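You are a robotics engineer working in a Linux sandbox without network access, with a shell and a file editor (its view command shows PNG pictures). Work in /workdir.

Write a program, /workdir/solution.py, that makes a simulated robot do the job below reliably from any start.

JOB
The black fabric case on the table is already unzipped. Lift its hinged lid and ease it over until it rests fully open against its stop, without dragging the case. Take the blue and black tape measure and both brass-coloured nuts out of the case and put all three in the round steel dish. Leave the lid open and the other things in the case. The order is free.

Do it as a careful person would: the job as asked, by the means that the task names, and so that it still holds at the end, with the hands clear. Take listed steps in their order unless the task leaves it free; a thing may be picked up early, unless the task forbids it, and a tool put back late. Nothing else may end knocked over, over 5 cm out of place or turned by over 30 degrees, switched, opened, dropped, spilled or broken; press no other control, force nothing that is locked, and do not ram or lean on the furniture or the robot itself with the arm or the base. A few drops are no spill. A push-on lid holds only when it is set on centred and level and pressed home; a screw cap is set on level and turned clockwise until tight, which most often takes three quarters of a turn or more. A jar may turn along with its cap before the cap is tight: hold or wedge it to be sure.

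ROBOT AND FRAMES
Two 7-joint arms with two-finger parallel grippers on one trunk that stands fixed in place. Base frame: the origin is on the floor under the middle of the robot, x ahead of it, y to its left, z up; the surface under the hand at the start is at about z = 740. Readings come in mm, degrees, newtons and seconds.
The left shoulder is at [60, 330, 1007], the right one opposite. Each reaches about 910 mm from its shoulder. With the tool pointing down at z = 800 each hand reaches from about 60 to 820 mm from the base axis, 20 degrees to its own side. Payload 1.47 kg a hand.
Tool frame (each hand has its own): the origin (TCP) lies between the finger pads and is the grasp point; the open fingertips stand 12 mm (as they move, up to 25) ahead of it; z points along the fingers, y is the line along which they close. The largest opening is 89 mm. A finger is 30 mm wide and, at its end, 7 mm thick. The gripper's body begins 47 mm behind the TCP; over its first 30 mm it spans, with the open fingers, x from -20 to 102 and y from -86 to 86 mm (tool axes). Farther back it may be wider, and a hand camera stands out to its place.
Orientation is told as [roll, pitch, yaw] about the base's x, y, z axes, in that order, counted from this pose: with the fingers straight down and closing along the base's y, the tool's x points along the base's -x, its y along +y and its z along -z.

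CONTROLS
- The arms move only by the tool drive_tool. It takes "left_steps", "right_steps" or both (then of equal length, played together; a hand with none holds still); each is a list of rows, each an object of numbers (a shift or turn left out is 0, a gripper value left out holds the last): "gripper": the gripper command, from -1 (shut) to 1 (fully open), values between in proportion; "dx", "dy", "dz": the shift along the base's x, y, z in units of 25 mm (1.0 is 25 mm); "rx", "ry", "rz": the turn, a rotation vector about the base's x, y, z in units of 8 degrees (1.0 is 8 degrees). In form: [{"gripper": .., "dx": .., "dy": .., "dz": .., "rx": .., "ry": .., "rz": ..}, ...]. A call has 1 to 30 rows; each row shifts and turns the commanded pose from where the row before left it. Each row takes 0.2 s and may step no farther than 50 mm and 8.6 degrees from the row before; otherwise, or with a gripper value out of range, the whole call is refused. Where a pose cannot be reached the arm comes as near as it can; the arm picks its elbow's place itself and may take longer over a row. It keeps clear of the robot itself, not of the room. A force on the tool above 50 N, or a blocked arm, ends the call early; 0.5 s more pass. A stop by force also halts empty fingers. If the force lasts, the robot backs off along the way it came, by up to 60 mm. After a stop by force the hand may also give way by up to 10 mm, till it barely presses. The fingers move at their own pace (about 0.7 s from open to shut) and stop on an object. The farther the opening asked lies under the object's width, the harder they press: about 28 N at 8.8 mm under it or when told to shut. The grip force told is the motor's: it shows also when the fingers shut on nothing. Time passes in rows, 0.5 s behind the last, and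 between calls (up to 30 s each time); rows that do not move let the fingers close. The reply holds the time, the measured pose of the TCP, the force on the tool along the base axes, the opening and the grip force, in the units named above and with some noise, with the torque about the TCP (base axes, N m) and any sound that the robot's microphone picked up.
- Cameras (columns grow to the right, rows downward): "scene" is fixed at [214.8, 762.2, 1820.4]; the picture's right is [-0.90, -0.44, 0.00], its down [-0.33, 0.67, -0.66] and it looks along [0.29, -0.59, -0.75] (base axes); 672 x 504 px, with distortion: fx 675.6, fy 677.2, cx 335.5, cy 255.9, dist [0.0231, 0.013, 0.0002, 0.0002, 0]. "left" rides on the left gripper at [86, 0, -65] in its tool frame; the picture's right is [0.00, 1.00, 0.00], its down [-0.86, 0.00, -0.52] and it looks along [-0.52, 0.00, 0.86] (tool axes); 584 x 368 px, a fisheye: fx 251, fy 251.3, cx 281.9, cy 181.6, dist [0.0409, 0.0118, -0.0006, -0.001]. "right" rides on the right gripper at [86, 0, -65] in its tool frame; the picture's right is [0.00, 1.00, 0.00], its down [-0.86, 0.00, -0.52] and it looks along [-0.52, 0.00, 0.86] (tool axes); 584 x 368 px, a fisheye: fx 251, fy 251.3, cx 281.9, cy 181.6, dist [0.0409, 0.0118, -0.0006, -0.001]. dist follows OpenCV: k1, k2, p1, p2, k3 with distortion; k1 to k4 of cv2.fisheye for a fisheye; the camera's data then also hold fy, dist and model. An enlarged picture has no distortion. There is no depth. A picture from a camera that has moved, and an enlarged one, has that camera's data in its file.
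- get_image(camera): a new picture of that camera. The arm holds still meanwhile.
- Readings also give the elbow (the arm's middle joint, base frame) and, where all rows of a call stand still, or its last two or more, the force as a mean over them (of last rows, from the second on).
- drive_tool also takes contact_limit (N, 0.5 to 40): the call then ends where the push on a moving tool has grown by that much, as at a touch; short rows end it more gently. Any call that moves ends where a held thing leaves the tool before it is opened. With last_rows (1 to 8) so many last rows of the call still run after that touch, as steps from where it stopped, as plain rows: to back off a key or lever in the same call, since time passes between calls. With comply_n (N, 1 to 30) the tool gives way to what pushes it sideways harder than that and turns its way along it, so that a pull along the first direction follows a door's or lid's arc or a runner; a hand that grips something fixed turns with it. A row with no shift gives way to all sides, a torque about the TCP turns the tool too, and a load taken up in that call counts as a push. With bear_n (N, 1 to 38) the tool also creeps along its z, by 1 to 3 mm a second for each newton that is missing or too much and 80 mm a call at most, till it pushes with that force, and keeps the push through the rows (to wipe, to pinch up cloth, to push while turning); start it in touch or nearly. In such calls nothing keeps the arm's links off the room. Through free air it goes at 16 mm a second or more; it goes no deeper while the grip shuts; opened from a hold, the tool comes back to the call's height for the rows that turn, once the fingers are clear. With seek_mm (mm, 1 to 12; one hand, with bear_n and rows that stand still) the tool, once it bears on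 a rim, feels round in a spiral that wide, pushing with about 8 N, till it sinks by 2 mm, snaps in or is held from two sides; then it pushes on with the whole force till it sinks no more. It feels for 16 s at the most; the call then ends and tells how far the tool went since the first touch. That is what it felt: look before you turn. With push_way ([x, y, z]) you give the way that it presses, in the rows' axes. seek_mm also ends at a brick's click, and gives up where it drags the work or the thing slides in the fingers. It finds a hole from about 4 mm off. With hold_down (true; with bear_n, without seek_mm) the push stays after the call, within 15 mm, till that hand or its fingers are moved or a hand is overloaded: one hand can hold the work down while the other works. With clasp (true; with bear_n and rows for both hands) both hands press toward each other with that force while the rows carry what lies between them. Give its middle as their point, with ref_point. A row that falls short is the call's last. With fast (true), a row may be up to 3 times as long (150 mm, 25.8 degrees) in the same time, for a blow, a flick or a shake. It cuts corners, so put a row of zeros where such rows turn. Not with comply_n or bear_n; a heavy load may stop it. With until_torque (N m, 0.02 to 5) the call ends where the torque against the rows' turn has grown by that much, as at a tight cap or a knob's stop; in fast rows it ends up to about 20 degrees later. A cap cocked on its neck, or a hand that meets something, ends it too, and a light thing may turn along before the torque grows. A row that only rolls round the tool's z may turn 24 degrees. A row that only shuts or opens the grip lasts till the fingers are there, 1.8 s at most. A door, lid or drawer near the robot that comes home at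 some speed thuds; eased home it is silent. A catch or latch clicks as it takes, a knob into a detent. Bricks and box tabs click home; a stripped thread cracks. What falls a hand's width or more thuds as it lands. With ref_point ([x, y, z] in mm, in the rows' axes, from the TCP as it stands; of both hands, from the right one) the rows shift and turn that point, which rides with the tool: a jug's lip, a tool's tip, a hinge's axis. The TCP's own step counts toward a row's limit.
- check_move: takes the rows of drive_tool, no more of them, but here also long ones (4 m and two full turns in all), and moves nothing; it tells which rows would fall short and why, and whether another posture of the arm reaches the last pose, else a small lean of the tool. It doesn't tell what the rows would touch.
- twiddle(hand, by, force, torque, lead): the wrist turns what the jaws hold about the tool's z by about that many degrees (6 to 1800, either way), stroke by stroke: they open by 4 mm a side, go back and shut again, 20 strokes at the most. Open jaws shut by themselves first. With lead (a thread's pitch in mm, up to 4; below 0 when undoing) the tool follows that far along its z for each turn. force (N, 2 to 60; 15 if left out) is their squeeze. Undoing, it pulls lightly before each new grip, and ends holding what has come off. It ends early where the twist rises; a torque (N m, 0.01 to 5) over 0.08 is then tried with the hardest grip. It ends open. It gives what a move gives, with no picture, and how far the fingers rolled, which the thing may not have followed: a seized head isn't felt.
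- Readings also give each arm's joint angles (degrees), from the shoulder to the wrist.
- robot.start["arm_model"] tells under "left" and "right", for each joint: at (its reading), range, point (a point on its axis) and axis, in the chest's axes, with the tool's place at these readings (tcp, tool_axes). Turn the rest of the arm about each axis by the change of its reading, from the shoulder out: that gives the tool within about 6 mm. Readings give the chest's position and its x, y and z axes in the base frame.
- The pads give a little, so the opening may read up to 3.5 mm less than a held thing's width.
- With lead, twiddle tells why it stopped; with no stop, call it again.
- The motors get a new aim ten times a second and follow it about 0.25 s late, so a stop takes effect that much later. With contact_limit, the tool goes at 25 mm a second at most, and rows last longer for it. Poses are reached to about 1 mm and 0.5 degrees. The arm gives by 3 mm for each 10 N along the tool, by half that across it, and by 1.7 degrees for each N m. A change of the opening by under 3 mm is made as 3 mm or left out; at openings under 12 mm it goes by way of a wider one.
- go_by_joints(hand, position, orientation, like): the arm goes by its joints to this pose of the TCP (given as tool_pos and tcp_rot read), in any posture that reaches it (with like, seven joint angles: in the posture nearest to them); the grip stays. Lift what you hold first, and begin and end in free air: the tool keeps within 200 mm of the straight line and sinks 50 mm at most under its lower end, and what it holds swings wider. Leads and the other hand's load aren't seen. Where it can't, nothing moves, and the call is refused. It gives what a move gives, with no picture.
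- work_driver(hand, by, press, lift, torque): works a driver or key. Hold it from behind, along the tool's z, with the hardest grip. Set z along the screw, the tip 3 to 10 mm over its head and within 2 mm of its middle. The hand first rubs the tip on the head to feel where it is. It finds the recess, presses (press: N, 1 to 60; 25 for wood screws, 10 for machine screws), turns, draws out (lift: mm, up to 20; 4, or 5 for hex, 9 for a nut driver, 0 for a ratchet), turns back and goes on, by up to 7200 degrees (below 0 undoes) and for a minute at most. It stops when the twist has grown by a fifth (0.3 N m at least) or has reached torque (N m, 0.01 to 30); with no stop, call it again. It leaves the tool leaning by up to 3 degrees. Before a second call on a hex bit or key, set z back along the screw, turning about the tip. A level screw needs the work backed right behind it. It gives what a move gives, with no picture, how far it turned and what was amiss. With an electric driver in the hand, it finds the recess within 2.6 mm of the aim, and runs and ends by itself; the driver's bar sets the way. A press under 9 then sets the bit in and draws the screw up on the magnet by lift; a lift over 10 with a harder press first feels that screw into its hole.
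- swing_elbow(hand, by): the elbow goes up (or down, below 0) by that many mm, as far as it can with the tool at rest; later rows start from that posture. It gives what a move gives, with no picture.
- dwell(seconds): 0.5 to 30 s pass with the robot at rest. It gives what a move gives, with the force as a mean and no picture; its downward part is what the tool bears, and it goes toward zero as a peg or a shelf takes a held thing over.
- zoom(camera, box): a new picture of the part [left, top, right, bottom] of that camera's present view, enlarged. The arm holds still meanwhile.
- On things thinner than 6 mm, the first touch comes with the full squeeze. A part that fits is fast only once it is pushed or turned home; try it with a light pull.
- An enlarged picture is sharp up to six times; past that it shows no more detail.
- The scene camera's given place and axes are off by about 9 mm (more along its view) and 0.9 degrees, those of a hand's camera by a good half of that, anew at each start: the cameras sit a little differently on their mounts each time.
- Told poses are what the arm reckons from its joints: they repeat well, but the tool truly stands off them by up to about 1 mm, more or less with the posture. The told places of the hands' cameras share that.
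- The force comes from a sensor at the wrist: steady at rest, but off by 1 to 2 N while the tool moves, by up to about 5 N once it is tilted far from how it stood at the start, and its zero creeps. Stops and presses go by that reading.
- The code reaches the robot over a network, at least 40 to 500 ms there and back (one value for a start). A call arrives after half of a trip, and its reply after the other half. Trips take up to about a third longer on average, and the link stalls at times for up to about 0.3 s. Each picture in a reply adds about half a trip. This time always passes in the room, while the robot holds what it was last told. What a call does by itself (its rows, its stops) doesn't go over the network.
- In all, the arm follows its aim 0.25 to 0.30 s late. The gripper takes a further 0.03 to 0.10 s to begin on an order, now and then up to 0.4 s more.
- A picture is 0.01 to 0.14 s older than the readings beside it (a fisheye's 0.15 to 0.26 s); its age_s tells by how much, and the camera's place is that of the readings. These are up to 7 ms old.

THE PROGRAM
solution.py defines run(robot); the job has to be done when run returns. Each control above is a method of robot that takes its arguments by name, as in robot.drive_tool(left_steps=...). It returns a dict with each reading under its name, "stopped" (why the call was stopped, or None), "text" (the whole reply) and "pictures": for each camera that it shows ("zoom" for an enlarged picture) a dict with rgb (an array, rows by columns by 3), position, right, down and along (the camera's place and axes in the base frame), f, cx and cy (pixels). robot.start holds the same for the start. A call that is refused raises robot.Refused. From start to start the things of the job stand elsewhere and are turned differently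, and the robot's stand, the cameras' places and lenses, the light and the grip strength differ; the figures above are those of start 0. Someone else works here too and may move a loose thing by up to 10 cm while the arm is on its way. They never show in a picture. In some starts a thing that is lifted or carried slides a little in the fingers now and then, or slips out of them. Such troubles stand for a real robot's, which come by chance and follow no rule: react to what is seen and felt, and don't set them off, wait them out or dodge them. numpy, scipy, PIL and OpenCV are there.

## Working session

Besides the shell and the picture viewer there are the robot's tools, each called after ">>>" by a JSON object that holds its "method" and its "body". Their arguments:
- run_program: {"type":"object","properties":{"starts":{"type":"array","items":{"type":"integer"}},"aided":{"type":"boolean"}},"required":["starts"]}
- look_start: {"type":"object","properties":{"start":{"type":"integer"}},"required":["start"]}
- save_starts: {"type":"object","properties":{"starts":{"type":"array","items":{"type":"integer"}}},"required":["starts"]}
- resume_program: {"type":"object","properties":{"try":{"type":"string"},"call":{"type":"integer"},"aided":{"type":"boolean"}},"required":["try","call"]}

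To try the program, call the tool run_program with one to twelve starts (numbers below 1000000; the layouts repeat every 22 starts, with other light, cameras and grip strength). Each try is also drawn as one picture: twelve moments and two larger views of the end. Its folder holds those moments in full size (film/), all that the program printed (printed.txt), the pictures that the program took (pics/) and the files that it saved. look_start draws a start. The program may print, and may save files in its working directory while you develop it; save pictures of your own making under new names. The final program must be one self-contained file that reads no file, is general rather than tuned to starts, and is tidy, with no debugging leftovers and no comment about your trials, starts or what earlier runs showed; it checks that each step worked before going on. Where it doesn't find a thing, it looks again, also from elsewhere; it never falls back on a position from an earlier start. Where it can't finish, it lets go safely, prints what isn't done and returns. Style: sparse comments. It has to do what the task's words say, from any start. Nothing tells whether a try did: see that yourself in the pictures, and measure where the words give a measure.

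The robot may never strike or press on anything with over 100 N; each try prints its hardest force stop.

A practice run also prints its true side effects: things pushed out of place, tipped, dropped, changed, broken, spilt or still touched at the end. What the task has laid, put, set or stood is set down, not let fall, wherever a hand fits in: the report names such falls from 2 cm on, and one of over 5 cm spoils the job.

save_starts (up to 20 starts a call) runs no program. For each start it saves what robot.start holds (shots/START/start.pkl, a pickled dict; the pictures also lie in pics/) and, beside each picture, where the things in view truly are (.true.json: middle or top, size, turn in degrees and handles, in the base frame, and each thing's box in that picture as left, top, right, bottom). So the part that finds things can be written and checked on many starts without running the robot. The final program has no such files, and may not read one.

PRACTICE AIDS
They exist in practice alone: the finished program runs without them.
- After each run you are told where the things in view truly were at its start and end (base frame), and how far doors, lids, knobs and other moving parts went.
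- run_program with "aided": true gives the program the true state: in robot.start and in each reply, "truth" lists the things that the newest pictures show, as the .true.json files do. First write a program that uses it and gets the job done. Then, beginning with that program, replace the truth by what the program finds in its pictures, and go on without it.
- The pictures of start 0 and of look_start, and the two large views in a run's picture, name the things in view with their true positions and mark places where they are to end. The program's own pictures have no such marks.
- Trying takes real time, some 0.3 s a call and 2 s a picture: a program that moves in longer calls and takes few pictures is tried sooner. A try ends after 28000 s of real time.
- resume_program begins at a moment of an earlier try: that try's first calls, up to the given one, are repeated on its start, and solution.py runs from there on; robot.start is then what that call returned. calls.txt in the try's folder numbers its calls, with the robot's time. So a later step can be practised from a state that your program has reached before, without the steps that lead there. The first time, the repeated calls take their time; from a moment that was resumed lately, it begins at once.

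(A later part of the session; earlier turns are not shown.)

>>> {"method": "run_program", "body": {"starts": [75,76,77,78,79,80,81,82,83,84,85,86], "aided": true}}

```text
start 75: the program ran to its end; ended at 243 s after 127 calls; force stops 0; side effects: none; picture: runs/022_start75/film.png
truly, at the start (base frame, mm): case lid middle [776.0, 98.0, 845.0], turned to 49.6 degrees (shut 0.0, open 170.0); tape measure middle [785.0, 139.0, 776.0], turned 10.0 degrees; parts dish middle [430.0, 116.0, 761.0], turned 18.0 degrees; axle nut middle [755.0, 176.0, 748.0], turned -90.0 degrees; axle nut middle [761.0, 100.0, 748.0], turned -70.0 degrees
truly, at the end (base frame, mm): case lid middle [806.0, -39.0, 774.0], turned to 170.0 degrees (shut 0.0, open 170.0); tape measure middle [416.0, 95.0, 787.0], turned -30.0 degrees; parts dish middle [430.0, 116.0, 761.0], turned 18.0 degrees; axle nut middle [459.0, 125.0, 759.0], turned -47.0 degrees; axle nut middle [424.0, 156.0, 759.0], turned -136.0 degrees; plus key middle [616.0, 346.0, 785.0], slid to -0.0 (shut 0.0, open 2.0); power key middle [603.0, 344.0, 771.0], slid to -0.0 (shut 0.0, open 2.0); minus key middle [590.0, 342.0, 757.0], slid to -0.0 (shut 0.0, open 2.0); display lead middle [623.0, 439.0, 752.0]; handlebar display middle [633.0, 319.0, 767.0], turned -90.0 degrees
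truly, parts that move: case lid turns from 0 (shut) to 170 (open) degrees: 49.6 at the start, 49.6 to 170 on the way, 170 at the end; minus key slides from 0 (shut) to 2 (open) mm: -0 at the start, -0 to -0 on the way, -0 at the end; power key slides from 0 (shut) to 2 (open) mm: -0 at the start, -0 to -0 on the way, -0 at the end; plus key slides from 0 (shut) to 2 (open) mm: -0 at the start, -0 to -0 on the way, -0 at the end; right clamp screw turns from 0 (shut) to 360 (open) degrees: -0 at the start, -0 to -0 on the way, -0 at the end; zip slider slides from 0 (shut) to 197 (open) mm: 197 at the start, 197 to 197 on the way, 197 at the end; right clamp band turns from 0 (shut) to 15 (open) degrees: 0 at the start, 0 to 0 on the way, 0 at the end; left clamp screw turns from 0 (shut) to 360 (open) degrees: 0 at the start, 0 to 0 on the way, 0 at the end
Done: the lid is open and all three things are in the dish.

start 76: the program ran to its end; ended at 250 s after 147 calls; force stops 0; side effects: none; picture: runs/022_start76/film.png
truly, at the start (base frame, mm): case lid middle [726.0, 99.0, 845.0], turned to 49.6 degrees (shut 0.0, open 170.0); tape measure middle [735.0, 140.0, 776.0], turned 10.0 degrees; parts dish middle [282.0, 58.0, 761.0], turned 103.0 degrees; axle nut middle [705.0, 176.0, 748.0], turned -90.0 degrees; axle nut middle [711.0, 101.0, 748.0], turned -70.0 degrees
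truly, at the end (base frame, mm): case lid middle [756.0, -40.0, 774.0], turned to 170.0 degrees (shut 0.0, open 170.0); tape measure middle [259.0, 40.0, 787.0], turned -51.0 degrees; parts dish middle [282.0, 58.0, 761.0], turned 103.0 degrees; axle nut middle [284.0, 94.0, 759.0], turned -156.0 degrees; axle nut middle [315.0, 56.0, 759.0], turned -94.0 degrees; plus key middle [566.0, 346.0, 785.0], slid to -0.0 (shut 0.0, open 2.0); power key middle [553.0, 344.0, 771.0], slid to -0.0 (shut 0.0, open 2.0); minus key middle [540.0, 343.0, 757.0], slid to -0.0 (shut 0.0, open 2.0); display lead middle [573.0, 439.0, 752.0]; handlebar display middle [583.0, 319.0, 767.0], turned -90.0 degrees; throttle grip middle [654.0, 431.0, 760.0], turned to -0.0 degrees (shut 0.0, open 65.0)
truly, parts that move: case lid turns from 0 (shut) to 170 (open) degrees: 49.6 at the start, 49.6 to 170 on the way, 170 at the end; minus key slides from 0 (shut) to 2 (open) mm: -0 at the start, -0 to -0 on the way, -0 at the end; power key slides from 0 (shut) to 2 (open) mm: -0 at the start, -0 to -0 on the way, -0 at the end; right clamp screw turns from 0 (shut) to 360 (open) degrees: -0 at the start, -0 to -0 on the way, -0 at the end; zip slider slides from 0 (shut) to 197 (open) mm: 197 at the start, 197 to 197 on the way, 197 at the end; plus key slides from 0 (shut) to 2 (open) mm: -0 at the start, -0 to -0 on the way, -0 at the end; right clamp band turns from 0 (shut) to 15 (open) degrees: 0 at the start, 0 to 0 on the way, 0 at the end; throttle grip turns from 0 (shut) to 65 (open) degrees: -0 at the start, -0 to -0 on the way, -0 at the end
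the nut slipped out of the fingers
Done: the lid is open and all three things are in the dish.

start 77: the program ran to its end; ended at 252 s after 151 calls; force stops 0; side effects: none; picture: runs/022_start77/film.png
truly, at the start (base frame, mm): case lid middle [726.0, 98.0, 845.0], turned to 49.6 degrees (shut 0.0, open 170.0); tape measure middle [735.0, 139.0, 776.0], turned 10.0 degrees; parts dish middle [348.0, 226.0, 761.0], turned 73.0 degrees; axle nut middle [705.0, 176.0, 748.0], turned -90.0 degrees; axle nut middle [711.0, 100.0, 748.0], turned -70.0 degrees; plus key middle [566.0, 346.0, 785.0], slid to -0.0 (shut 0.0, open 2.0)
truly, at the end (base frame, mm): case lid middle [756.0, -40.0, 774.0], turned to 170.0 degrees (shut 0.0, open 170.0); tape measure middle [339.0, 203.0, 787.0], turned -20.0 degrees; parts dish middle [348.0, 226.0, 761.0], turned 73.0 degrees; axle nut middle [377.0, 238.0, 759.0], turned -21.0 degrees; axle nut middle [343.0, 257.0, 759.0], turned -64.0 degrees; plus key middle [566.0, 346.0, 785.0], slid to -0.0 (shut 0.0, open 2.0); power key middle [553.0, 344.0, 771.0], slid to -0.0 (shut 0.0, open 2.0); minus key middle [540.0, 342.0, 757.0], slid to -0.0 (shut 0.0, open 2.0); display lead middle [573.0, 439.0, 752.0]; handlebar display middle [583.0, 319.0, 767.0], turned -90.0 degrees; throttle grip middle [655.0, 431.0, 760.0], turned to -0.0 degrees (shut 0.0, open 65.0)
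truly, parts that move: case lid turns from 0 (shut) to 170 (open) degrees: 49.6 at the start, 49.6 to 170 on the way, 170 at the end; plus key slides from 0 (shut) to 2 (open) mm: -0 at the start, -0 to -0 on the way, -0 at the end; minus key slides from 0 (shut) to 2 (open) mm: -0 at the start, -0 to -0 on the way, -0 at the end; power key slides from 0 (shut) to 2 (open) mm: -0 at the start, -0 to -0 on the way, -0 at the end; right clamp screw turns from 0 (shut) to 360 (open) degrees: -0 at the start, -0 to -0 on the way, -0 at the end; zip slider slides from 0 (shut) to 197 (open) mm: 197 at the start, 197 to 197 on the way, 197 at the end; right clamp band turns from 0 (shut) to 15 (open) degrees: 0 at the start, 0 to 0 on the way, 0 at the end; throttle grip turns from 0 (shut) to 65 (open) degrees: -0 at the start, -0 to -0 on the way, -0 at the end
the nut slipped out of the fingers
Done: the lid is open and all three things are in the dish.

start 78: the program ran to its end; ended at 372 s after 253 calls; force stops 0; side effects: none; picture: runs/022_start78/film.png
truly, at the start (base frame, mm): case lid middle [776.0, 99.0, 845.0], turned to 49.6 degrees (shut 0.0, open 170.0); tape measure middle [785.0, 140.0, 776.0], turned 10.0 degrees; parts dish middle [366.0, 28.0, 761.0], turned -18.0 degrees; axle nut middle [755.0, 176.0, 748.0], turned -90.0 degrees; axle nut middle [761.0, 101.0, 748.0], turned -70.0 degrees
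truly, at the end (base frame, mm): case lid middle [806.0, -40.0, 774.0], turned to 170.0 degrees (shut 0.0, open 170.0); tape measure middle [349.0, 11.0, 787.0], turned -44.0 degrees; parts dish middle [366.0, 28.0, 761.0], turned -18.0 degrees; axle nut middle [399.0, 30.0, 759.0], turned -76.0 degrees; axle nut middle [373.0, 68.0, 759.0], turned -149.0 degrees; plus key middle [616.0, 346.0, 785.0], slid to -0.0 (shut 0.0, open 2.0); power key middle [603.0, 344.0, 771.0], slid to -0.0 (shut 0.0, open 2.0); minus key middle [590.0, 343.0, 757.0], slid to -0.0 (shut 0.0, open 2.0); display lead middle [623.0, 439.0, 752.0]; handlebar display middle [633.0, 319.0, 767.0], turned -90.0 degrees
truly, parts that move: case lid turns from 0 (shut) to 170 (open) degrees: 49.6 at the start, 49.6 to 170 on the way, 170 at the end; minus key slides from 0 (shut) to 2 (open) mm: -0 at the start, -0 to -0 on the way, -0 at the end; power key slides from 0 (shut) to 2 (open) mm: -0 at the start, -0 to -0 on the way, -0 at the end; plus key slides from 0 (shut) to 2 (open) mm: -0 at the start, -0 to -0 on the way, -0 at the end; right clamp screw turns from 0 (shut) to 360 (open) degrees: -0 at the start, -0 to -0 on the way, -0 at the end; zip slider slides from 0 (shut) to 197 (open) mm: 197 at the start, 197 to 197 on the way, 197 at the end; right clamp band turns from 0 (shut) to 15 (open) degrees: 0 at the start, 0 to 0 on the way, 0 at the end; left clamp screw turns from 0 (shut) to 360 (open) degrees: 0 at the start, 0 to 0 on the way, 0 at the end
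the tape slipped out of the fingers
the nut is not where it was
the nut slipped out of the fingers
the nut slipped out of the fingers
the nut slipped out of the fingers
Done: the lid is open and all three things are in the dish.

start 79: the program ran to its end; ended at 212 s after 126 calls; force stops 0; side effects: none; picture: runs/022_start79/film.png
truly, at the start (base frame, mm): case lid middle [776.0, 98.0, 845.0], turned to 49.6 degrees (shut 0.0, open 170.0); tape measure middle [785.0, 139.0, 776.0], turned 10.0 degrees; parts dish middle [412.0, -7.0, 761.0], turned 14.0 degrees; axle nut middle [755.0, 176.0, 748.0], turned -90.0 degrees; axle nut middle [761.0, 100.0, 748.0], turned -70.0 degrees
truly, at the end (base frame, mm): case lid middle [806.0, -40.0, 774.0], turned to 170.0 degrees (shut 0.0, open 170.0); tape measure middle [393.0, -25.0, 787.0], turned -44.0 degrees; parts dish middle [412.0, -7.0, 761.0], turned 14.0 degrees; axle nut middle [438.0, -1.0, 759.0], turned -60.0 degrees; axle nut middle [414.0, 37.0, 759.0], turned -150.0 degrees; plus key middle [616.0, 346.0, 785.0], slid to -0.0 (shut 0.0, open 2.0); power key middle [603.0, 344.0, 771.0], slid to -0.0 (shut 0.0, open 2.0); minus key middle [590.0, 342.0, 757.0], slid to -0.0 (shut 0.0, open 2.0); display lead middle [623.0, 439.0, 752.0]; handlebar display middle [633.0, 319.0, 767.0], turned -90.0 degrees
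truly, parts that move: case lid turns from 0 (shut) to 170 (open) degrees: 49.6 at the start, 49.6 to 170 on the way, 170 at the end; power key slides from 0 (shut) to 2 (open) mm: -0 at the start, -0 to -0 on the way, -0 at the end; minus key slides from 0 (shut) to 2 (open) mm: -0 at the start, -0 to -0 on the way, -0 at the end; plus key slides from 0 (shut) to 2 (open) mm: -0 at the start, -0 to -0 on the way, -0 at the end; zip slider slides from 0 (shut) to 197 (open) mm: 197 at the start, 197 to 197 on the way, 197 at the end; right clamp screw turns from 0 (shut) to 360 (open) degrees: -0 at the start, -0 to -0 on the way, -0 at the end; left clamp screw turns from 0 (shut) to 360 (open) degrees: 0 at the start, 0 to 0 on the way, 0 at the end; right clamp band turns from 0 (shut) to 15 (open) degrees: 0 at the start, 0 to 0 on the way, 0 at the end
Done: the lid is open and all three things are in the dish.

start 80: the program ran to its end; ended at 328 s after 178 calls; force stops 0; side effects: none; picture: runs/022_start80/film.png
truly, at the start (base frame, mm): case lid middle [776.0, 99.0, 845.0], turned to 49.6 degrees (shut 0.0, open 170.0); tape measure middle [785.0, 140.0, 776.0], turned 10.0 degrees; parts dish middle [397.0, 80.0, 761.0], turned 47.0 degrees; axle nut middle [755.0, 176.0, 748.0], turned -90.0 degrees; axle nut middle [761.0, 101.0, 748.0], turned -70.0 degrees; plus key middle [616.0, 346.0, 785.0], slid to -0.0 (shut 0.0, open 2.0); power key middle [603.0, 344.0, 771.0], slid to -0.0 (shut 0.0, open 2.0); minus key middle [590.0, 343.0, 757.0], slid to -0.0 (shut 0.0, open 2.0); handlebar display middle [633.0, 319.0, 767.0], turned -90.0 degrees
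truly, at the end (base frame, mm): case lid middle [806.0, -40.0, 774.0], turned to 170.0 degrees (shut 0.0, open 170.0); tape measure middle [379.0, 62.0, 787.0], turned -36.0 degrees; parts dish middle [397.0, 80.0, 761.0], turned 47.0 degrees; axle nut middle [390.0, 120.0, 759.0], turned -142.0 degrees; axle nut middle [425.0, 88.0, 759.0], turned -9.0 degrees; plus key middle [616.0, 346.0, 785.0], slid to -0.0 (shut 0.0, open 2.0); power key middle [603.0, 344.0, 771.0], slid to -0.0 (shut 0.0, open 2.0); minus key middle [590.0, 343.0, 757.0], slid to -0.0 (shut 0.0, open 2.0); display lead middle [623.0, 439.0, 752.0]; handlebar display middle [633.0, 319.0, 767.0], turned -90.0 degrees
truly, parts that move: case lid turns from 0 (shut) to 170 (open) degrees: 49.6 at the start, 49.6 to 170 on the way, 170 at the end; plus key slides from 0 (shut) to 2 (open) mm: -0 at the start, -0 to -0 on the way, -0 at the end; power key slides from 0 (shut) to 2 (open) mm: -0 at the start, -0 to -0 on the way, -0 at the end; minus key slides from 0 (shut) to 2 (open) mm: -0 at the start, -0 to -0 on the way, -0 at the end; zip slider slides from 0 (shut) to 197 (open) mm: 197 at the start, 197 to 197 on the way, 197 at the end; right clamp screw turns from 0 (shut) to 360 (open) degrees: -0 at the start, -0 to -0 on the way, -0 at the end; right clamp band turns from 0 (shut) to 15 (open) degrees: 0 at the start, 0 to 0 on the way, 0 at the end; left clamp screw turns from 0 (shut) to 360 (open) degrees: 0 at the start, 0 to 0 on the way, 0 at the end
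the nut slipped out of the fingers
the nut slipped out of the fingers
Done: the lid is open and all three things are in the dish.

start 81: the program ran to its end; ended at 293 s after 168 calls; force stops 0; side effects: none; picture: runs/022_start81/film.png
truly, at the start (base frame, mm): case lid middle [726.0, 98.0, 845.0], turned to 49.6 degrees (shut 0.0, open 170.0); tape measure middle [735.0, 139.0, 776.0], turned 10.0 degrees; parts dish middle [375.0, 130.0, 761.0], turned 46.0 degrees; axle nut middle [705.0, 176.0, 748.0], turned -90.0 degrees; axle nut middle [711.0, 100.0, 748.0], turned -70.0 degrees; plus key middle [566.0, 346.0, 785.0], slid to -0.0 (shut 0.0, open 2.0)
truly, at the end (base frame, mm): case lid middle [756.0, -40.0, 774.0], turned to 170.0 degrees (shut 0.0, open 170.0); tape measure middle [361.0, 108.0, 787.0], turned -32.0 degrees; parts dish middle [375.0, 130.0, 761.0], turned 46.0 degrees; axle nut middle [390.0, 167.0, 759.0], turned -77.0 degrees; axle nut middle [418.0, 135.0, 759.0], turned 178.0 degrees; plus key middle [566.0, 346.0, 785.0], slid to -0.0 (shut 0.0, open 2.0); power key middle [553.0, 344.0, 771.0], slid to -0.0 (shut 0.0, open 2.0); minus key middle [540.0, 342.0, 757.0], slid to -0.0 (shut 0.0, open 2.0); display lead middle [573.0, 439.0, 752.0]; handlebar display middle [583.0, 319.0, 767.0], turned -90.0 degrees; throttle grip middle [655.0, 431.0, 760.0], turned to -0.0 degrees (shut 0.0, open 65.0)
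truly, parts that move: case lid turns from 0 (shut) to 170 (open) degrees: 49.6 at the start, 49.6 to 170 on the way, 170 at the end; plus key slides from 0 (shut) to 2 (open) mm: -0 at the start, -0 to -0 on the way, -0 at the end; minus key slides from 0 (shut) to 2 (open) mm: -0 at the start, -0 to -0 on the way, -0 at the end; power key slides from 0 (shut) to 2 (open) mm: -0 at the start, -0 to -0 on the way, -0 at the end; right clamp screw turns from 0 (shut) to 360 (open) degrees: -0 at the start, -0 to -0 on the way, -0 at the end; zip slider slides from 0 (shut) to 197 (open) mm: 197 at the start, 197 to 197 on the way, 197 at the end; right clamp band turns from 0 (shut) to 15 (open) degrees: 0 at the start, 0 to 0 on the way, 0 at the end; throttle grip turns from 0 (shut) to 65 (open) degrees: -0 at the start, -0 to -0 on the way, -0 at the end
the nut slipped out of the fingers
the nut slipped out of the fingers
the nut slipped out of the fingers
the nut slipped out of the fingers
Done: the lid is open and all three things are in the dish.

start 82: the program ran to its end; ended at 245 s after 145 calls; force stops 0; side effects: none; picture: runs/022_start82/film.png
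truly, at the start (base frame, mm): case lid middle [776.0, 99.0, 845.0], turned to 49.6 degrees (shut 0.0, open 170.0); tape measure middle [785.0, 140.0, 776.0], turned 10.0 degrees; parts dish middle [516.0, 115.0, 761.0], turned 3.0 degrees; axle nut middle [755.0, 176.0, 748.0], turned -90.0 degrees; axle nut middle [761.0, 101.0, 748.0], turned -70.0 degrees
truly, at the end (base frame, mm): case lid middle [805.0, -39.0, 774.0], turned to 170.0 degrees (shut 0.0, open 170.0); tape measure middle [501.0, 94.0, 787.0], turned -25.0 degrees; parts dish middle [516.0, 115.0, 761.0], turned 3.0 degrees; axle nut middle [510.0, 151.0, 759.0], turned -132.0 degrees; axle nut middle [548.0, 126.0, 759.0], turned -136.0 degrees; plus key middle [616.0, 346.0, 785.0], slid to -0.0 (shut 0.0, open 2.0); power key middle [603.0, 344.0, 771.0], slid to -0.0 (shut 0.0, open 2.0); minus key middle [590.0, 343.0, 757.0], slid to -0.0 (shut 0.0, open 2.0); display lead middle [623.0, 439.0, 752.0]; handlebar display middle [633.0, 319.0, 767.0], turned -90.0 degrees
truly, parts that move: case lid turns from 0 (shut) to 170 (open) degrees: 49.6 at the start, 49.6 to 170 on the way, 170 at the end; throttle grip turns from 0 (shut) to 65 (open) degrees: -0 at the start, -0 to -0 on the way, -0 at the end; plus key slides from 0 (shut) to 2 (open) mm: -0 at the start, -0 to -0 on the way, -0 at the end; power key slides from 0 (shut) to 2 (open) mm: -0 at the start, -0 to -0 on the way, -0 at the end; minus key slides from 0 (shut) to 2 (open) mm: -0 at the start, -0 to -0 on the way, -0 at the end; right clamp screw turns from 0 (shut) to 360 (open) degrees: -0 at the start, -0 to -0 on the way, -0 at the end; left clamp screw turns from 0 (shut) to 360 (open) degrees: 0 at the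 start, 0 to 0 on the way, 0 at the end; zip slider slides from 0 (shut) to 197 (open) mm: 197 at the start, 197 to 197 on the way, 197 at the end
the tape slipped out of the fingers
Done: the lid is open and all three things are in the dish.

start 83: the program ran to its end; ended at 279 s after 162 calls; force stops 0; side effects: none; picture: runs/022_start83/film.png
truly, at the start (base frame, mm): case lid middle [776.0, 98.0, 845.0], turned to 49.6 degrees (shut 0.0, open 170.0); tape measure middle [785.0, 139.0, 776.0], turned 10.0 degrees; parts dish middle [411.0, 24.0, 761.0], turned 103.0 degrees; axle nut middle [755.0, 176.0, 748.0], turned -90.0 degrees; axle nut middle [761.0, 100.0, 748.0], turned -70.0 degrees; handlebar display middle [633.0, 319.0, 767.0], turned -90.0 degrees
truly, at the end (base frame, mm): case lid middle [806.0, -40.0, 774.0], turned to 170.0 degrees (shut 0.0, open 170.0); tape measure middle [393.0, 6.0, 787.0], turned -40.0 degrees; parts dish middle [411.0, 24.0, 761.0], turned 103.0 degrees; axle nut middle [440.0, 34.0, 759.0], turned -24.0 degrees; axle nut middle [408.0, 68.0, 759.0], turned -147.0 degrees; plus key middle [616.0, 346.0, 785.0], slid to -0.0 (shut 0.0, open 2.0); power key middle [603.0, 344.0, 771.0], slid to -0.0 (shut 0.0, open 2.0); minus key middle [590.0, 342.0, 757.0], slid to -0.0 (shut 0.0, open 2.0); display lead middle [623.0, 439.0, 752.0]; handlebar display middle [633.0, 319.0, 767.0], turned -90.0 degrees
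truly, parts that move: case lid turns from 0 (shut) to 170 (open) degrees: 49.6 at the start, 49.6 to 170 on the way, 170 at the end; minus key slides from 0 (shut) to 2 (open) mm: -0 at the start, -0 to -0 on the way, -0 at the end; power key slides from 0 (shut) to 2 (open) mm: -0 at the start, -0 to -0 on the way, -0 at the end; plus key slides from 0 (shut) to 2 (open) mm: -0 at the start, -0 to -0 on the way, -0 at the end; right clamp screw turns from 0 (shut) to 360 (open) degrees: -0 at the start, -0 to -0 on the way, -0 at the end; zip slider slides from 0 (shut) to 197 (open) mm: 197 at the start, 197 to 197 on the way, 197 at the end; right clamp band turns from 0 (shut) to 15 (open) degrees: 0 at the start, 0 to 0 on the way, 0 at the end; left clamp screw turns from 0 (shut) to 360 (open) degrees: 0 at the start, 0 to 0 on the way, 0 at the end
the tape slipped out of the fingers
the nut slipped out of the fingers
Done: the lid is open and all three things are in the dish.

start 84: the program ran to its end; ended at 307 s after 143 calls; force stops 0; side effects: none; picture: runs/022_start84/film.png
truly, at the start (base frame, mm): case lid middle [726.0, 98.0, 845.0], turned to 49.6 degrees (shut 0.0, open 170.0); tape measure middle [735.0, 139.0, 776.0], turned 10.0 degrees; parts dish middle [269.0, -75.0, 761.0], turned 74.0 degrees; axle nut middle [705.0, 176.0, 748.0], turned -90.0 degrees; axle nut middle [711.0, 100.0, 748.0], turned -70.0 degrees; plus key middle [566.0, 346.0, 785.0], slid to -0.0 (shut 0.0, open 2.0); power key middle [553.0, 344.0, 771.0], slid to -0.0 (shut 0.0, open 2.0); handlebar display middle [583.0, 319.0, 767.0], turned -90.0 degrees; minus key middle [540.0, 342.0, 757.0], slid to -0.0 (shut 0.0, open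 2.0); cut-off brake middle [618.0, -308.0, 756.0], turned -90.0 degrees; display lead middle [573.0, 439.0, 752.0]; kit hex key middle [640.0, 121.0, 745.0], turned -70.0 degrees
truly, at the end (base frame, mm): case lid middle [756.0, -40.0, 774.0], turned to 170.0 degrees (shut 0.0, open 170.0); tape measure middle [243.0, -81.0, 787.0], turned -78.0 degrees; parts dish middle [269.0, -75.0, 761.0], turned 74.0 degrees; axle nut middle [299.0, -89.0, 759.0], turned -111.0 degrees; axle nut middle [293.0, -48.0, 759.0], turned 177.0 degrees; plus key middle [566.0, 346.0, 785.0], slid to -0.0 (shut 0.0, open 2.0); power key middle [553.0, 344.0, 771.0], slid to -0.0 (shut 0.0, open 2.0); minus key middle [540.0, 342.0, 757.0], slid to -0.0 (shut 0.0, open 2.0); display lead middle [573.0, 439.0, 752.0]; handlebar display middle [583.0, 319.0, 767.0], turned -90.0 degrees; throttle grip middle [655.0, 431.0, 760.0], turned to -0.0 degrees (shut 0.0, open 65.0)
truly, parts that move: case lid turns from 0 (shut) to 170 (open) degrees: 49.6 at the start, 49.6 to 170 on the way, 170 at the end; plus key slides from 0 (shut) to 2 (open) mm: -0 at the start, -0 to -0 on the way, -0 at the end; power key slides from 0 (shut) to 2 (open) mm: -0 at the start, -0 to -0 on the way, -0 at the end; minus key slides from 0 (shut) to 2 (open) mm: -0 at the start, -0 to -0 on the way, -0 at the end; right clamp screw turns from 0 (shut) to 360 (open) degrees: -0 at the start, -0 to -0 on the way, -0 at the end; zip slider slides from 0 (shut) to 197 (open) mm: 197 at the start, 197 to 197 on the way, 197 at the end; right clamp band turns from 0 (shut) to 15 (open) degrees: 0 at the start, 0 to 0 on the way, 0 at the end; throttle grip turns from 0 (shut) to 65 (open) degrees: -0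 at the start, -0 to -0 on the way, -0 at the end
the nut slipped out of the fingers
Done: the lid is open and all three things are in the dish.

start 85: the program ran to its end; ended at 285 s after 156 calls; force stops 0; side effects: none; picture: runs/022_start85/film.png
truly, at the start (base frame, mm): case lid middle [776.0, 98.0, 845.0], turned to 49.6 degrees (shut 0.0, open 170.0); tape measure middle [785.0, 139.0, 776.0], turned 10.0 degrees; parts dish middle [352.0, 20.0, 761.0], turned 72.0 degrees; axle nut middle [755.0, 176.0, 748.0], turned -90.0 degrees; axle nut middle [761.0, 100.0, 748.0], turned -70.0 degrees; plus key middle [616.0, 346.0, 785.0], slid to -0.0 (shut 0.0, open 2.0); power key middle [603.0, 344.0, 771.0], slid to -0.0 (shut 0.0, open 2.0); minus key middle [590.0, 342.0, 757.0], slid to -0.0 (shut 0.0, open 2.0); handlebar display middle [633.0, 319.0, 767.0], turned -90.0 degrees
truly, at the end (base frame, mm): case lid middle [806.0, -39.0, 774.0], turned to 170.0 degrees (shut 0.0, open 170.0); tape measure middle [326.0, 13.0, 787.0], turned -77.0 degrees; parts dish middle [352.0, 20.0, 761.0], turned 72.0 degrees; axle nut middle [381.0, 10.0, 759.0], turned -125.0 degrees; axle nut middle [372.0, 51.0, 759.0], turned 179.0 degrees; plus key middle [616.0, 346.0, 785.0], slid to -0.0 (shut 0.0, open 2.0); power key middle [603.0, 344.0, 771.0], slid to -0.0 (shut 0.0, open 2.0); minus key middle [590.0, 342.0, 757.0], slid to -0.0 (shut 0.0, open 2.0); display lead middle [623.0, 439.0, 752.0]; handlebar display middle [633.0, 319.0, 767.0], turned -90.0 degrees
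truly, parts that move: case lid turns from 0 (shut) to 170 (open) degrees: 49.6 at the start, 49.6 to 170 on the way, 170 at the end; plus key slides from 0 (shut) to 2 (open) mm: -0 at the start, -0 to -0 on the way, -0 at the end; power key slides from 0 (shut) to 2 (open) mm: -0 at the start, -0 to -0 on the way, -0 at the end; minus key slides from 0 (shut) to 2 (open) mm: -0 at the start, -0 to -0 on the way, -0 at the end; right clamp screw turns from 0 (shut) to 360 (open) degrees: -0 at the start, -0 to -0 on the way, -0 at the end; zip slider slides from 0 (shut) to 197 (open) mm: 197 at the start, 196.8 to 197 on the way, 196.8 at the end; right clamp band turns from 0 (shut) to 15 (open) degrees: 0 at the start, 0 to 0 on the way, 0 at the end; left clamp screw turns from 0 (shut) to 360 (open) degrees: 0 at the start, 0 to 0 on the way, 0 at the end
the tape slipped out of the fingers
the nut is not where it was
Done: the lid is open and all three things are in the dish.

start 86: the program ran to its end; ended at 231 s after 127 calls; force stops 0; side effects: none; picture: runs/022_start86/film.png
truly, at the start (base frame, mm): case lid middle [726.0, 48.0, 845.0], turned to 49.6 degrees (shut 0.0, open 170.0); tape measure middle [735.0, 89.0, 776.0], turned 10.0 degrees; parts dish middle [282.0, 72.0, 761.0], turned 45.0 degrees; axle nut middle [705.0, 126.0, 748.0], turned -90.0 degrees; axle nut middle [711.0, 50.0, 748.0], turned -70.0 degrees; cut-off brake middle [618.0, -358.0, 756.0], turned -90.0 degrees; plus key middle [566.0, 296.0, 785.0], slid to -0.0 (shut 0.0, open 2.0); power key middle [553.0, 294.0, 771.0], slid to -0.0 (shut 0.0, open 2.0); handlebar display middle [583.0, 269.0, 767.0], turned -90.0 degrees; minus key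 middle [540.0, 292.0, 757.0], slid to -0.0 (shut 0.0, open 2.0)
truly, at the end (base frame, mm): case lid middle [756.0, -90.0, 774.0], turned to 170.0 degrees (shut 0.0, open 170.0); tape measure middle [255.0, 65.0, 787.0], turned -80.0 degrees; parts dish middle [282.0, 72.0, 761.0], turned 45.0 degrees; axle nut middle [300.0, 99.0, 759.0], turned 176.0 degrees; axle nut middle [306.0, 59.0, 759.0], turned -95.0 degrees; display lead middle [573.0, 389.0, 752.0]; plus key middle [566.0, 296.0, 785.0], slid to -0.0 (shut 0.0, open 2.0); power key middle [553.0, 294.0, 771.0], slid to -0.0 (shut 0.0, open 2.0); minus key middle [540.0, 292.0, 757.0], slid to -0.0 (shut 0.0, open 2.0); handlebar display middle [583.0, 269.0, 767.0], turned -90.0 degrees; cut-off brake middle [618.0, -358.0, 756.0], turned -90.0 degrees
truly, parts that move: case lid turns from 0 (shut) to 170 (open) degrees: 49.6 at the start, 49.6 to 170 on the way, 170 at the end; plus key slides from 0 (shut) to 2 (open) mm: -0 at the start, -0 to -0 on the way, -0 at the end; power key slides from 0 (shut) to 2 (open) mm: -0 at the start, -0 to -0 on the way, -0 at the end; minus key slides from 0 (shut) to 2 (open) mm: -0 at the start, -0 to -0 on the way, -0 at the end; right clamp screw turns from 0 (shut) to 360 (open) degrees: -0 at the start, -0 to -0 on the way, -0 at the end; zip slider slides from 0 (shut) to 197 (open) mm: 197 at the start, 197 to 197 on the way, 197 at the end; right clamp band turns from 0 (shut) to 15 (open) degrees: 0 at the start, 0 to 0 on the way, 0 at the end; left clamp screw turns from 0 (shut) to 360 (open) degrees: 0 at the start, 0 to 0 on the way, 0 at the end
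Done: the lid is open and all three things are in the dish.
```

```bash
cd /workdir/dev; cat sl.sh; for s in 76 77 78 80 81 82 83 84 85; do echo "== $s"; grep -B4 -A0 "SAY the .* slipped" ../runs/022_start$s/log.txt | grep -v "PIC\|fit_dish\|plan_set" | cut -c1-260; done
```

```text
#!/bin/bash
grep "TRUTH \(axle\|kit\|spoke\|magnet\)\|SAY\|^.slide_free\] \|plan_slide\|plan_press\|plan_grasp\|lower\|pick_up-lift" ../runs/$1/log.txt | grep -v TOUCH | sed 's/  */ /g; s/ [0-9.]*s$//; s/ q\[.*//; s/\] \[[^]]*\] F/] F/' | cut -c1-110 | awk '/FAULT/{on=1} on'
== 76
     plan_carry [[446.2, 69.5, 835.5], [352.6, 59.1, 819.1], [317.0, 55.1, 819.1]]  0.0s
[set_down-carry] t148.2 left [712.8, 99.6, 835.6] [-0.4, -0.2, 160.5] F[-0.4, 0.6, 0.0] w19.1 q[56.2, 69.4, 3.4]
[set_down-carry] t148.8 left [707.7, 98.4, 836.7] [-0.4, 0.0, 161.0] F[-0.7, 1.0, -0.2] w0.0 q[59.1, 68.1, 4.3] stopped in row 1 (left hand): the held thing left the tool; the commanded pose is now the measured one
SAY the nut slipped out of the fingers
== 77
     plan_carry [[499.4, 189.6, 835.4], [420.9, 222.7, 819.0], [379.6, 240.1, 819.0]]  0.0s
[set_down-carry] t144.7 left [712.8, 100.0, 834.6] [0.0, -0.1, 160.7] F[0.3, 0.2, -0.9] w19.2 q[56.5, 69.0, 2.2]
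[set_down-carry] t147.7 left [499.4, 189.3, 835.6] [0.1, 0.0, -140.1] F[0.2, 0.0, -0.4] w0.0 q[129.1, 41.5, 56.9] stopped in row 12 (left hand): the held thing left the tool; the commanded pose is now the measured one
SAY the nut slipped out of the fingers
== 78
     plan_carry [[466.1, 57.4, 855.8], [435.7, 49.6, 847.3], [340.1, 25.2, 847.3]]  0.0s
[set_down-carry] t100.4 left [781.5, 138.8, 855.7] [0.1, 15.6, -169.2] F[-0.4, -0.2, -2.6] w32.0 q[59.0, 53.5, 24.8]
[set_down-carry] t104.2 left [479.0, 59.5, 856.3] [0.1, 15.3, 108.9] F[0.0, -0.9, 0.5] w0.0 q[130.9, 30.5, -54.5] stopped in row 17 (left hand): the held thing left the tool; the commanded pose is now the measured one
SAY the tape slipped out of the fingers
--
[pick_up-lift] t193.3 left [792.3, 146.3, 772.2] [0.2, 16.1, 135.9] F[-0.5, -0.4, 0.3] w22.0 q[52.5, 56.3, -16.1]
[pick_up-lift] t194.5 left [792.3, 146.1, 788.0] [0.2, 16.1, 135.9] F[-0.1, -0.5, 0.8] w21.2 q[52.8, 57.5, -16.1]
[pick_up-lift] t195.0 left [792.3, 146.2, 787.7] [0.2, 16.1, 136.0] F[-0.2, -0.5, 0.6] w0.0 q[52.7, 57.5, -16.1] stopped in row 1 (left hand): the held thing left the tool; the commanded pose is now the measured one
[pick_up] t197.4 left [792.4, 146.4, 847.3] [0.2, 16.1, 135.9] F[-0.3, -0.5, 0.3] w0.0 q[51.1, 62.9, -16.9]
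SAY the nut slipped out of the fingers
--
[pick_up-lift] t217.2 left [793.3, 145.7, 772.3] [0.0, 16.1, 165.9] F[-0.9, -0.4, 0.5] w19.2 q[57.3, 51.7, 20.0]
[pick_up-lift] t218.5 left [793.1, 145.9, 787.5] [0.0, 16.0, 165.9] F[-0.7, -1.0, -0.2] w19.2 q[57.7, 52.9, 19.7]
[pick_up-lift] t218.9 left [793.3, 146.0, 787.8] [0.0, 16.1, 165.9] F[-0.1, -0.5, 0.4] w0.0 q[57.7, 52.8, 19.7] stopped in row 1 (left hand): the held thing left the tool; the commanded pose is now the measured one
[pick_up] t220.5 left [793.1, 146.3, 846.9] [0.0, 16.1, 165.9] F[-0.5, -0.7, 0.2] w0.0 q[56.7, 58.1, 18.0]
SAY the nut slipped out of the fingers
--
[pick_up-lift] t287.7 left [792.9, 145.4, 787.8] [0.1, 15.7, -163.8] F[-0.5, -0.4, -0.1] w22.0 q[51.0, 60.6, 52.8]
     plan_carry [[497.2, 93.0, 839.3], [417.8, 78.9, 822.9], [369.2, 70.3, 822.9]]  0.0s
[set_down-carry] t290.2 left [793.5, 144.9, 838.3] [0.1, 15.7, -163.8] F[-0.7, -0.3, -0.1] w0.0 q[49.4, 65.2, 50.7] stopped in row 3 (left hand): the held thing left the tool; the commanded pose is now the measured one
SAY the nut slipped out of the fingers
== 80
[pick_up-lift] t142.4 left [763.5, 99.7, 785.9] [-0.1, 11.9, 161.7] F[-0.1, -0.1, -0.4] w19.2 q[60.2, 48.8, -1.7]
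     plan_carry [[520.6, 113.2, 838.0], [457.9, 116.7, 821.6], [390.8, 120.5, 821.6]]  0.0s
[set_down-carry] t145.1 left [763.0, 99.9, 836.6] [-0.1, 11.9, 161.7] F[-0.1, -0.3, -0.4] w0.0 q[59.1, 53.9, -1.5] stopped in row 3 (left hand): the held thing left the tool; the commanded pose is now the measured one
SAY the nut slipped out of the fingers
--
     plan_carry [[520.5, 114.2, 837.9], [457.8, 117.5, 821.5], [390.7, 121.1, 821.5]]  0.0s
[set_down-carry] t170.6 left [763.1, 101.7, 837.9] [-0.2, 11.9, -167.7] F[-0.1, -0.1, -0.3] w21.9 q[54.6, 58.3, 31.0]
[set_down-carry] t172.5 left [653.3, 107.7, 838.4] [-0.1, 8.4, 149.8] F[-0.1, -0.1, 0.2] w0.0 q[94.6, 43.6, -10.7] stopped in row 7 (left hand): the held thing left the tool; the commanded pose is now the measured one
SAY the nut slipped out of the fingers
== 81
     plan_carry [[496.5, 140.4, 836.2], [443.6, 150.1, 819.8], [368.6, 164.0, 819.8]]  0.0s
[set_down-carry] t147.9 left [712.5, 100.5, 836.0] [0.0, 0.1, 160.8] F[0.3, -0.3, 0.2] w19.2 q[57.3, 68.5, 0.8]
[set_down-carry] t151.0 left [496.6, 140.6, 836.3] [-0.5, 0.3, 102.3] F[0.4, 0.1, 0.5] w0.0 q[126.2, 41.8, -51.0] stopped in row 11 (left hand): the held thing left the tool; the commanded pose is now the measured one
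SAY the nut slipped out of the fingers
--
[pick_up-lift] t187.3 left [706.1, 176.4, 783.9] [0.2, 0.1, 166.3] F[0.3, 0.2, 0.0] w21.2 q[72.6, 58.5, 9.7]
     plan_carry [[498.6, 169.0, 835.8], [435.8, 166.8, 819.4], [368.6, 164.4, 819.4]]  0.0s
[set_down-carry] t190.1 left [706.8, 176.2, 836.0] [0.2, 0.2, 166.3] F[0.6, 0.1, 0.4] w0.0 q[70.6, 64.1, 8.8] stopped in row 3 (left hand): the held thing left the tool; the commanded pose is now the measured one
SAY the nut slipped out of the fingers
--
[set_down-carry] t216.1 left [709.6, 181.1, 836.1] [0.2, -0.4, 107.1] F[0.3, 0.2, -0.1] w19.2 q[68.3, 67.2, -47.3]
[set_down-carry] t219.8 left [499.8, 170.9, 836.8] [0.1, -0.3, 102.8] F[0.4, 0.0, -0.1] w19.2 q[127.0, 43.6, -46.9]
[set_down-carry] t221.3 left [435.8, 167.8, 819.2] [0.0, -0.2, 102.4] F[0.4, 0.0, 0.1] w19.2 q[140.5, 36.5, -49.7]
[set_down-carry] t223.1 left [368.3, 164.4, 819.7] [0.0, -0.7, 102.9] F[0.5, 0.1, 0.2] w0.0 q[151.9, 36.0, -58.3] stopped in row 4 (left hand): the held thing left the tool; the commanded pose is now the measured one
SAY the nut slipped out of the fingers
--
[set_down-carry] t261.5 left [552.4, 113.7, 836.5] [0.2, -0.1, 172.0] F[0.5, 0.3, 0.0] w19.2 q[109.4, 53.3, 37.0]
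[set_down-carry] t264.2 left [533.3, 115.4, 836.2] [0.1, 0.1, -122.3] F[0.2, 0.1, -0.1] w19.2 q[114.8, 48.2, 97.4]
[set_down-carry] t265.9 left [439.9, 125.5, 820.3] [0.2, 0.2, -122.4] F[0.5, -0.4, 0.1] w19.2 q[136.0, 37.9, 94.6]
[set_down-carry] t267.1 left [403.9, 129.4, 820.8] [0.2, 0.2, -122.4] F[0.2, 0.1, 0.2] w0.0 q[143.0, 35.7, 89.7] stopped in row 2 (left hand): the held thing left the tool; the commanded pose is now the measured one
SAY the nut slipped out of the fingers
== 82
     plan_carry [[631.3, 116.3, 855.5], [582.6, 108.7, 847.0], [502.9, 96.2, 847.0]]  0.0s
[set_down-carry] t104.3 left [781.2, 139.8, 855.2] [0.2, 15.9, -170.5] F[0.5, -0.3, -4.1] w32.0 q[60.4, 52.7, 20.1]
[set_down-carry] t106.0 left [686.4, 124.7, 855.0] [-0.2, 15.4, 167.5] F[-0.1, 0.0, -1.3] w0.0 q[94.9, 37.3, -2.6] stopped in row 6 (left hand): the held thing left the tool; the commanded pose is now the measured one
SAY the tape slipped out of the fingers
== 83
[pick_up-lift] t100.9 left [781.9, 138.2, 801.9] [0.0, 16.1, -168.2] F[-0.1, -0.2, -2.0] w31.8 q[60.7, 49.0, 19.6]
     plan_carry [[508.2, 56.4, 854.4], [478.1, 47.5, 845.9], [383.6, 19.4, 845.9]]  0.0s
[set_down-carry] t103.6 left [781.9, 137.7, 854.6] [0.0, 16.2, -168.2] F[0.0, -0.2, 0.7] w0.0 q[58.9, 54.4, 20.1] stopped in row 3 (left hand): the held thing left the tool; the commanded pose is now the measured one
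SAY the tape slipped out of the fingers
--
[pick_up-get_around] t210.8 left [756.7, 176.0, 770.0] [0.1, 3.7, 167.2] F[0.1, -0.3, 0.6] w44.4 q[56.3, 58.7, 0.4]
[pick_up-lift] t212.6 left [756.7, 176.0, 769.9] [0.1, 3.7, 167.2] F[0.2, -0.1, 0.5] w21.3 q[56.3, 58.7, 0.4]
[pick_up-lift] t214.1 left [757.0, 176.1, 785.1] [0.1, 3.7, 167.2] F[0.0, 0.0, 0.4] w0.0 q[55.8, 60.3, 0.4] stopped in row 3 (left hand): the held thing left the tool; the commanded pose is now the measured one
[pick_up] t215.8 left [756.4, 176.2, 843.8] [0.1, 3.6, 167.2] F[0.0, -0.1, 0.3] w0.0 q[53.0, 67.0, 0.3]
SAY the nut slipped out of the fingers
== 84
[pick_up-lift] t223.3 left [706.6, 175.5, 784.1] [-0.1, 0.0, 151.5] F[0.1, 0.4, 0.0] w19.2 q[72.5, 57.0, -12.8]
     plan_carry [[409.1, -17.5, 835.7], [341.4, -61.5, 819.3], [300.1, -88.4, 819.3]]  0.0s
[set_down-carry] t226.7 left [707.6, 175.7, 835.5] [-0.1, 0.0, 151.6] F[-0.2, 0.2, 0.2] w0.0 q[70.5, 62.8, -12.9] stopped in row 3 (left hand): the held thing left the tool; the commanded pose is now the measured one
SAY the nut slipped out of the fingers
== 85
[pick_up-lift] t106.9 left [780.5, 139.6, 804.6] [0.6, 15.9, -173.3] F[0.4, 0.3, -2.7] w32.0 q[63.6, 45.4, 21.2]
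     plan_carry [[449.6, 50.2, 857.1], [419.3, 42.0, 848.6], [324.1, 16.3, 848.6]]  0.0s
[set_down-carry] t109.8 left [780.9, 140.0, 857.4] [0.6, 15.9, -173.2] F[0.4, 0.5, 0.0] w0.0 q[61.6, 51.2, 21.1] stopped in row 3 (left hand): the held thing left the tool; the commanded pose is now the measured one
SAY the tape slipped out of the fingers
```

```bash
cd /workdir; grep -c . solution.py; grep -n "FAULT\|fault" solution.py | head -3; ls runs/022_start85; grep -n "" runs/022_start85/calls.txt | sed -n 44,62p | cut -c1-250; for d in runs/0*_start*; do [ -f $d/printed.txt ] && echo "$(basename $d) $(grep -c 'slipped' $d/printed.txt)"; done | awk '{split($1,a,"_"); n[a[1]]++; s[a[1]]+=$2; r[a[1]]+=($2>0)} END{for(k in n) print k, n[k], "runs", s[k], "slips in", r[k]}' | sort
```

```text
1413
671:        self.random = np.random.default_rng(0)
1440:        seen = min(seen, key=lambda other: apart(other.centre, thing.centre), default=None)
calls.txt
film
film.png
log.txt
p01_find_dish.pkl
p02_find_case.pkl
p03_swing_lid-look_at.pkl
p04_open_lid-swing_lid.pkl
p05_open_lid-swing_lid.pkl
p06_check_lid-look_at.pkl
p07_next_thing-look_at.pkl
p08_approach-aim.pkl
p09_approach-aim.pkl
p10_pick_up-get_around.pkl
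p11_next_thing-look_at.pkl
p12_from_two_sides.pkl
p13_approach-aim.pkl
p14_approach-aim.pkl
p15_set_down.pkl
p16_take_stock.pkl
p17_next_thing-look_at.pkl
p18_approach-aim.pkl
p19_approach-aim.pkl
p20_next_thing-look_at.pkl
p21_approach-aim.pkl
p22_approach-aim.pkl
p23_set_down.pkl
p24_take_stock.pkl
p25_next_thing-look_at.pkl
p26_approach-aim.pkl
p27_approach-aim.pkl
p28_set_down.pkl
p29_take_stock.pkl
p30_next_thing-look_at.pkl
p31_check_lid-look_at.pkl
p32_take_stock.pkl
pics
printed.txt
solution.py
start.pkl
44:44 109.8 s drive_tool
45:45 113.6 s dwell
46:46 114.7 s drive_tool
47:47 116.5 s drive_tool
48:48 117.5 s drive_tool
49:49 117.7 s get_image
50:50 120.5 s drive_tool
51:51 122.3 s drive_tool
52:52 122.6 s get_image
53:53 126.5 s drive_tool
54:54 127.5 s drive_tool
55:55 127.8 s get_image
56:56 129.3 s drive_tool
57:57 130.3 s drive_tool
58:58 130.6 s get_image
59:59 134.3 s drive_tool
60:60 136.1 s drive_tool
61:61 137.5 s drive_tool
62:62 138.4 s drive_tool
003 1 runs 0 slips in 0
004 1 runs 0 slips in 0
005 1 runs 0 slips in 0
006 1 runs 0 slips in 0
007 1 runs 0 slips in 0
008 6 runs 0 slips in 0
009 2 runs 1 slips in 1
010 10 runs 1 slips in 1
011 6 runs 20 slips in 6
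012 2 runs 0 slips in 0
013 3 runs 11 slips in 3
014 3 runs 13 slips in 3
015 4 runs 21 slips in 4
016 12 runs 1 slips in 1
017 6 runs 32 slips in 6
018 6 runs 24 slips in 6
019 10 runs 1 slips in 1
020 8 runs 21 slips in 7
021 6 runs 21 slips in 6
022 12 runs 17 slips in 9
```

```bash
cd /workdir/dev; diff <(cat src_v3/*.py) <(cat src/*.py) | head -300
```

```text
29,32d28
<     def __init__(self, kind):
<         super().__init__(f"the {kind} slipped out of the fingers")
<         self.kind = kind
< 
628a625,634
> def triangulate(nut, view, candidates, other):
>     """The nut where its ray meets that of a candidate in the other view, or None; it may lie on top of something."""
>     heights = nut.centre[2] + np.arange(70.0)[:, None]
>     line = view.at_height(view.project(nut.centre), heights)
>     misses = [apart(line, other.at_height(other.project(seen.centre), heights)) for seen in candidates]
>     miss = np.min(misses + [np.full(len(line), np.inf)], axis=0)
>     rise = np.argmin(miss + 0.05 * np.arange(len(line)))
>     return replace(nut, centre=line[rise * (rise > 8)]) if miss[rise] < 4 else None
> 
> 
778,779c784,790
<     def burden(self):
<         return -self.reply[f"{self.side}_contact_force"][2]
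---
>     def contorted(self):
>         """Whether the wrist, with the fingers pointing down, is flipped or bent near its limit."""
>         return not 0 < self.joints[5] < 112
> 
>     @property
>     def force(self):
>         return np.array(self.reply[f"{self.side}_contact_force"], float)
808c819
<                 raise Slip(lost.kind)
---
>                 raise Slip(f"the {lost.kind} slipped out of the fingers")
855c866
<             if self.move(*stops, step=step, opening=opening):
---
>             if self.move(*stops, step=step, opening=opening) or np.linalg.norm(self.force) > 15:
874,876c885,887
<             if self.joints[5] < 0:
<                 self.unflip_wrist()
<             if self.joints[5] > 0:
---
>             if self.contorted:
>                 self.resume_posture()
>             if not self.contorted:
880c891
<     def unflip_wrist(self):
---
>     def resume_posture(self):
921c932
<     """`rise` is how far above `place` the fingers have to close to pass over flat things beside a nut."""
---
>     """`rise` is how far above `place` the fingers close to pass over flat things; a `blind` grasp is not aimed anew."""
927a939
>     blind: bool = False
1137c1149,1151
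<     for lift, bend in product(np.arange(Dish.RIM + 8 + 0.75 * hand.load.half[2], 130, 5), (0, -25, 25, -50, 50)):
---
>     tape_lies_about = all(thing.kind != "tape" for thing in [hand.load] + placed)
>     least = 100 if tape_lies_about else Dish.RIM + 8 + 0.75 * hand.load.half[2]
>     for lift, bend in product(np.arange(least, 130, 5), (0, -25, 25, -50, 50)):
1165a1180
>     ABOVE, AROUND = [(0, 0)], [(28, side) for side in (90, 270, 180, 0)]
1174a1190
>         self.efforts = dict.fromkeys(self.WANTED, 0)
1191,1192c1207,1208
<     def looks(self, target, distance, slanted=True, hands=None):
<         """Yields a view of the target from above, then views from all sides."""
---
>     def looks(self, target, distance, ways=ABOVE + AROUND, hands=None):
>         """Yields a view of the target for each of the ways (slant, side) that a hand reaches."""
1195c1211
<         for slant, side in [(0, 0)] + slanted * [(28, side) for side in (90, 270, 180, 0)]:
---
>         for slant, side in ways:
1225c1241
<             yield from self.looks(target, 380, slanted=False)
---
>             yield from self.looks(target, 380, self.ABOVE)
1319c1335
<     def things_in(self, view, kind, wanted):
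---
>     def things_in(self, view, kind, wanted, least=CONVINCING):
1326c1342
<         return [tape for tape, match in islice(fits, 3) if match > self.CONVINCING]
---
>         return [tape for tape, match in islice(fits, 3) if match > least]
1352,1353c1368,1369
<     def find_in_case(self):
<         """The tape measure or else a nut in the case, with a close view of it; what keeps failing comes last."""
---
>     def next_thing(self):
>         """A thing to move, with a close view of it: first the tape measure, which is in the way, unless it keeps failing."""
1358,1359c1374,1396
<         things = [thing for kind in self.WANTED for thing in self.things_in(view, kind, lambda p: self.case.outside(p) < 0)]
<         return things and (min(things, key=lambda thing: len(self.failed_grasps(thing)) // 2), view)
---
>         for kind in sorted(self.WANTED, key=lambda kind: self.efforts[kind] // (5 * self.WANTED[kind])):
>             self.efforts[kind] += kind in self.missing()
>             things = self.things_in(view, kind, lambda p: self.case.outside(p) < 0)
>             if things:
>                 return min(things, key=lambda thing: len(self.failed_grasps(thing)) // 2), view
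>             if kind in self.missing():
>                 found = self.find_elsewhere(kind)
>                 if found:
>                     return found
>                 self.efforts[kind] += 5 * self.WANTED[kind]
>         return None
> 
>     def from_two_sides(self, thing, view):
>         """The thing as the view and a slanted one show it, which tells its height too; None if they do not agree."""
>         for other in islice(self.looks(at_height(thing.centre, TABLE), 270, self.AROUND[1:]), 2):
>             if thing.kind == "nut":
>                 seen = triangulate(thing, view, self.things_in(other, "nut", lambda p: True), other)
>             else:
>                 seen, match = TapeFinder([view, other]).search(thing.centre, floor_height(thing.centre, self.case, self.dish))
>                 seen = seen if match > self.CONVINCING else None
>             if seen:
>                 return seen
>         return None
1374c1411
<             for place in filter(worth_a_look, places):
---
>             for place in filter(worth_a_look, sorted(places, key=lambda p: apart(p, self.last_seen))):
1376,1377c1413,1416
<                     for thing in self.things_in(close, kind, lambda p: apart(p, place) < 70 and not self.in_dish(p)):
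<                         return thing, close
---
>                     for thing in self.things_in(close, kind, lambda p: apart(p, place) < 70 and not self.in_dish(p), 0.4):
>                         confirmed = thing if kind == "nut" else self.from_two_sides(thing, close)
>                         if confirmed:
>                             return confirmed, close
1397c1436
<         if thing.kind == "nut" and self.case.hides(thing, view.place):
---
>         if grasp.blind or thing.kind == "nut" and self.case.hides(thing, view.place):
1417c1456,1460
<             if touch is None or touch > 5:
---
>             if touch is None:
>                 hand.move((grasp.place, grasp.axes), step=2)
>             elif touch < 5:
>                 hand.shift(max(2.5, grasp.rise - touch) * UP, step=2)
>             else:
1419d1461
<             hand.shift(max(2.5, grasp.rise - touch) * UP, step=2)
1425c1467,1468
<         self.recognise(hand.look(), thing, 9)
---
>         if not grasp.blind:
>             self.recognise(hand.look(), thing, 9)
1435c1478
<             if hand.burden - tare < self.HEAVIEST[thing.kind]:
---
>             if tare - hand.force[2] < self.HEAVIEST[thing.kind]:
1454c1497
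<             tare = grasp.hand.burden
---
>             tare = grasp.hand.force[2]
1520,1527d1562
<     def from_two_sides(self, tape, view):
<         """The tape measure as the view and a slanted one show it, which also tells whether it lies propped up."""
<         for other in islice(self.looks(at_height(tape.centre, TABLE), 270), 1, 3):
<             seen, match = TapeFinder([view, other]).search(tape.centre, floor_height(tape.centre, self.case, self.dish))
<             if match > self.CONVINCING:
<                 return seen
<         return tape
< 
1531,1532c1566,1567
<         if failed and thing.kind == "tape":
<             thing = self.from_two_sides(thing, view)
---
>         if len(failed) > (thing.kind == "nut"):
>             thing = self.from_two_sides(thing, view) or thing
1544c1579
<             self.move_to_dish(thing, grasp)
---
>             self.move_to_dish(thing, replace(grasp, blind=len(failed) % 3 > (thing.kind == "nut")))
1550c1585
<             found = self.find_in_case() or first_of(map(self.find_elsewhere, self.missing()))
---
>             found = self.next_thing()
```

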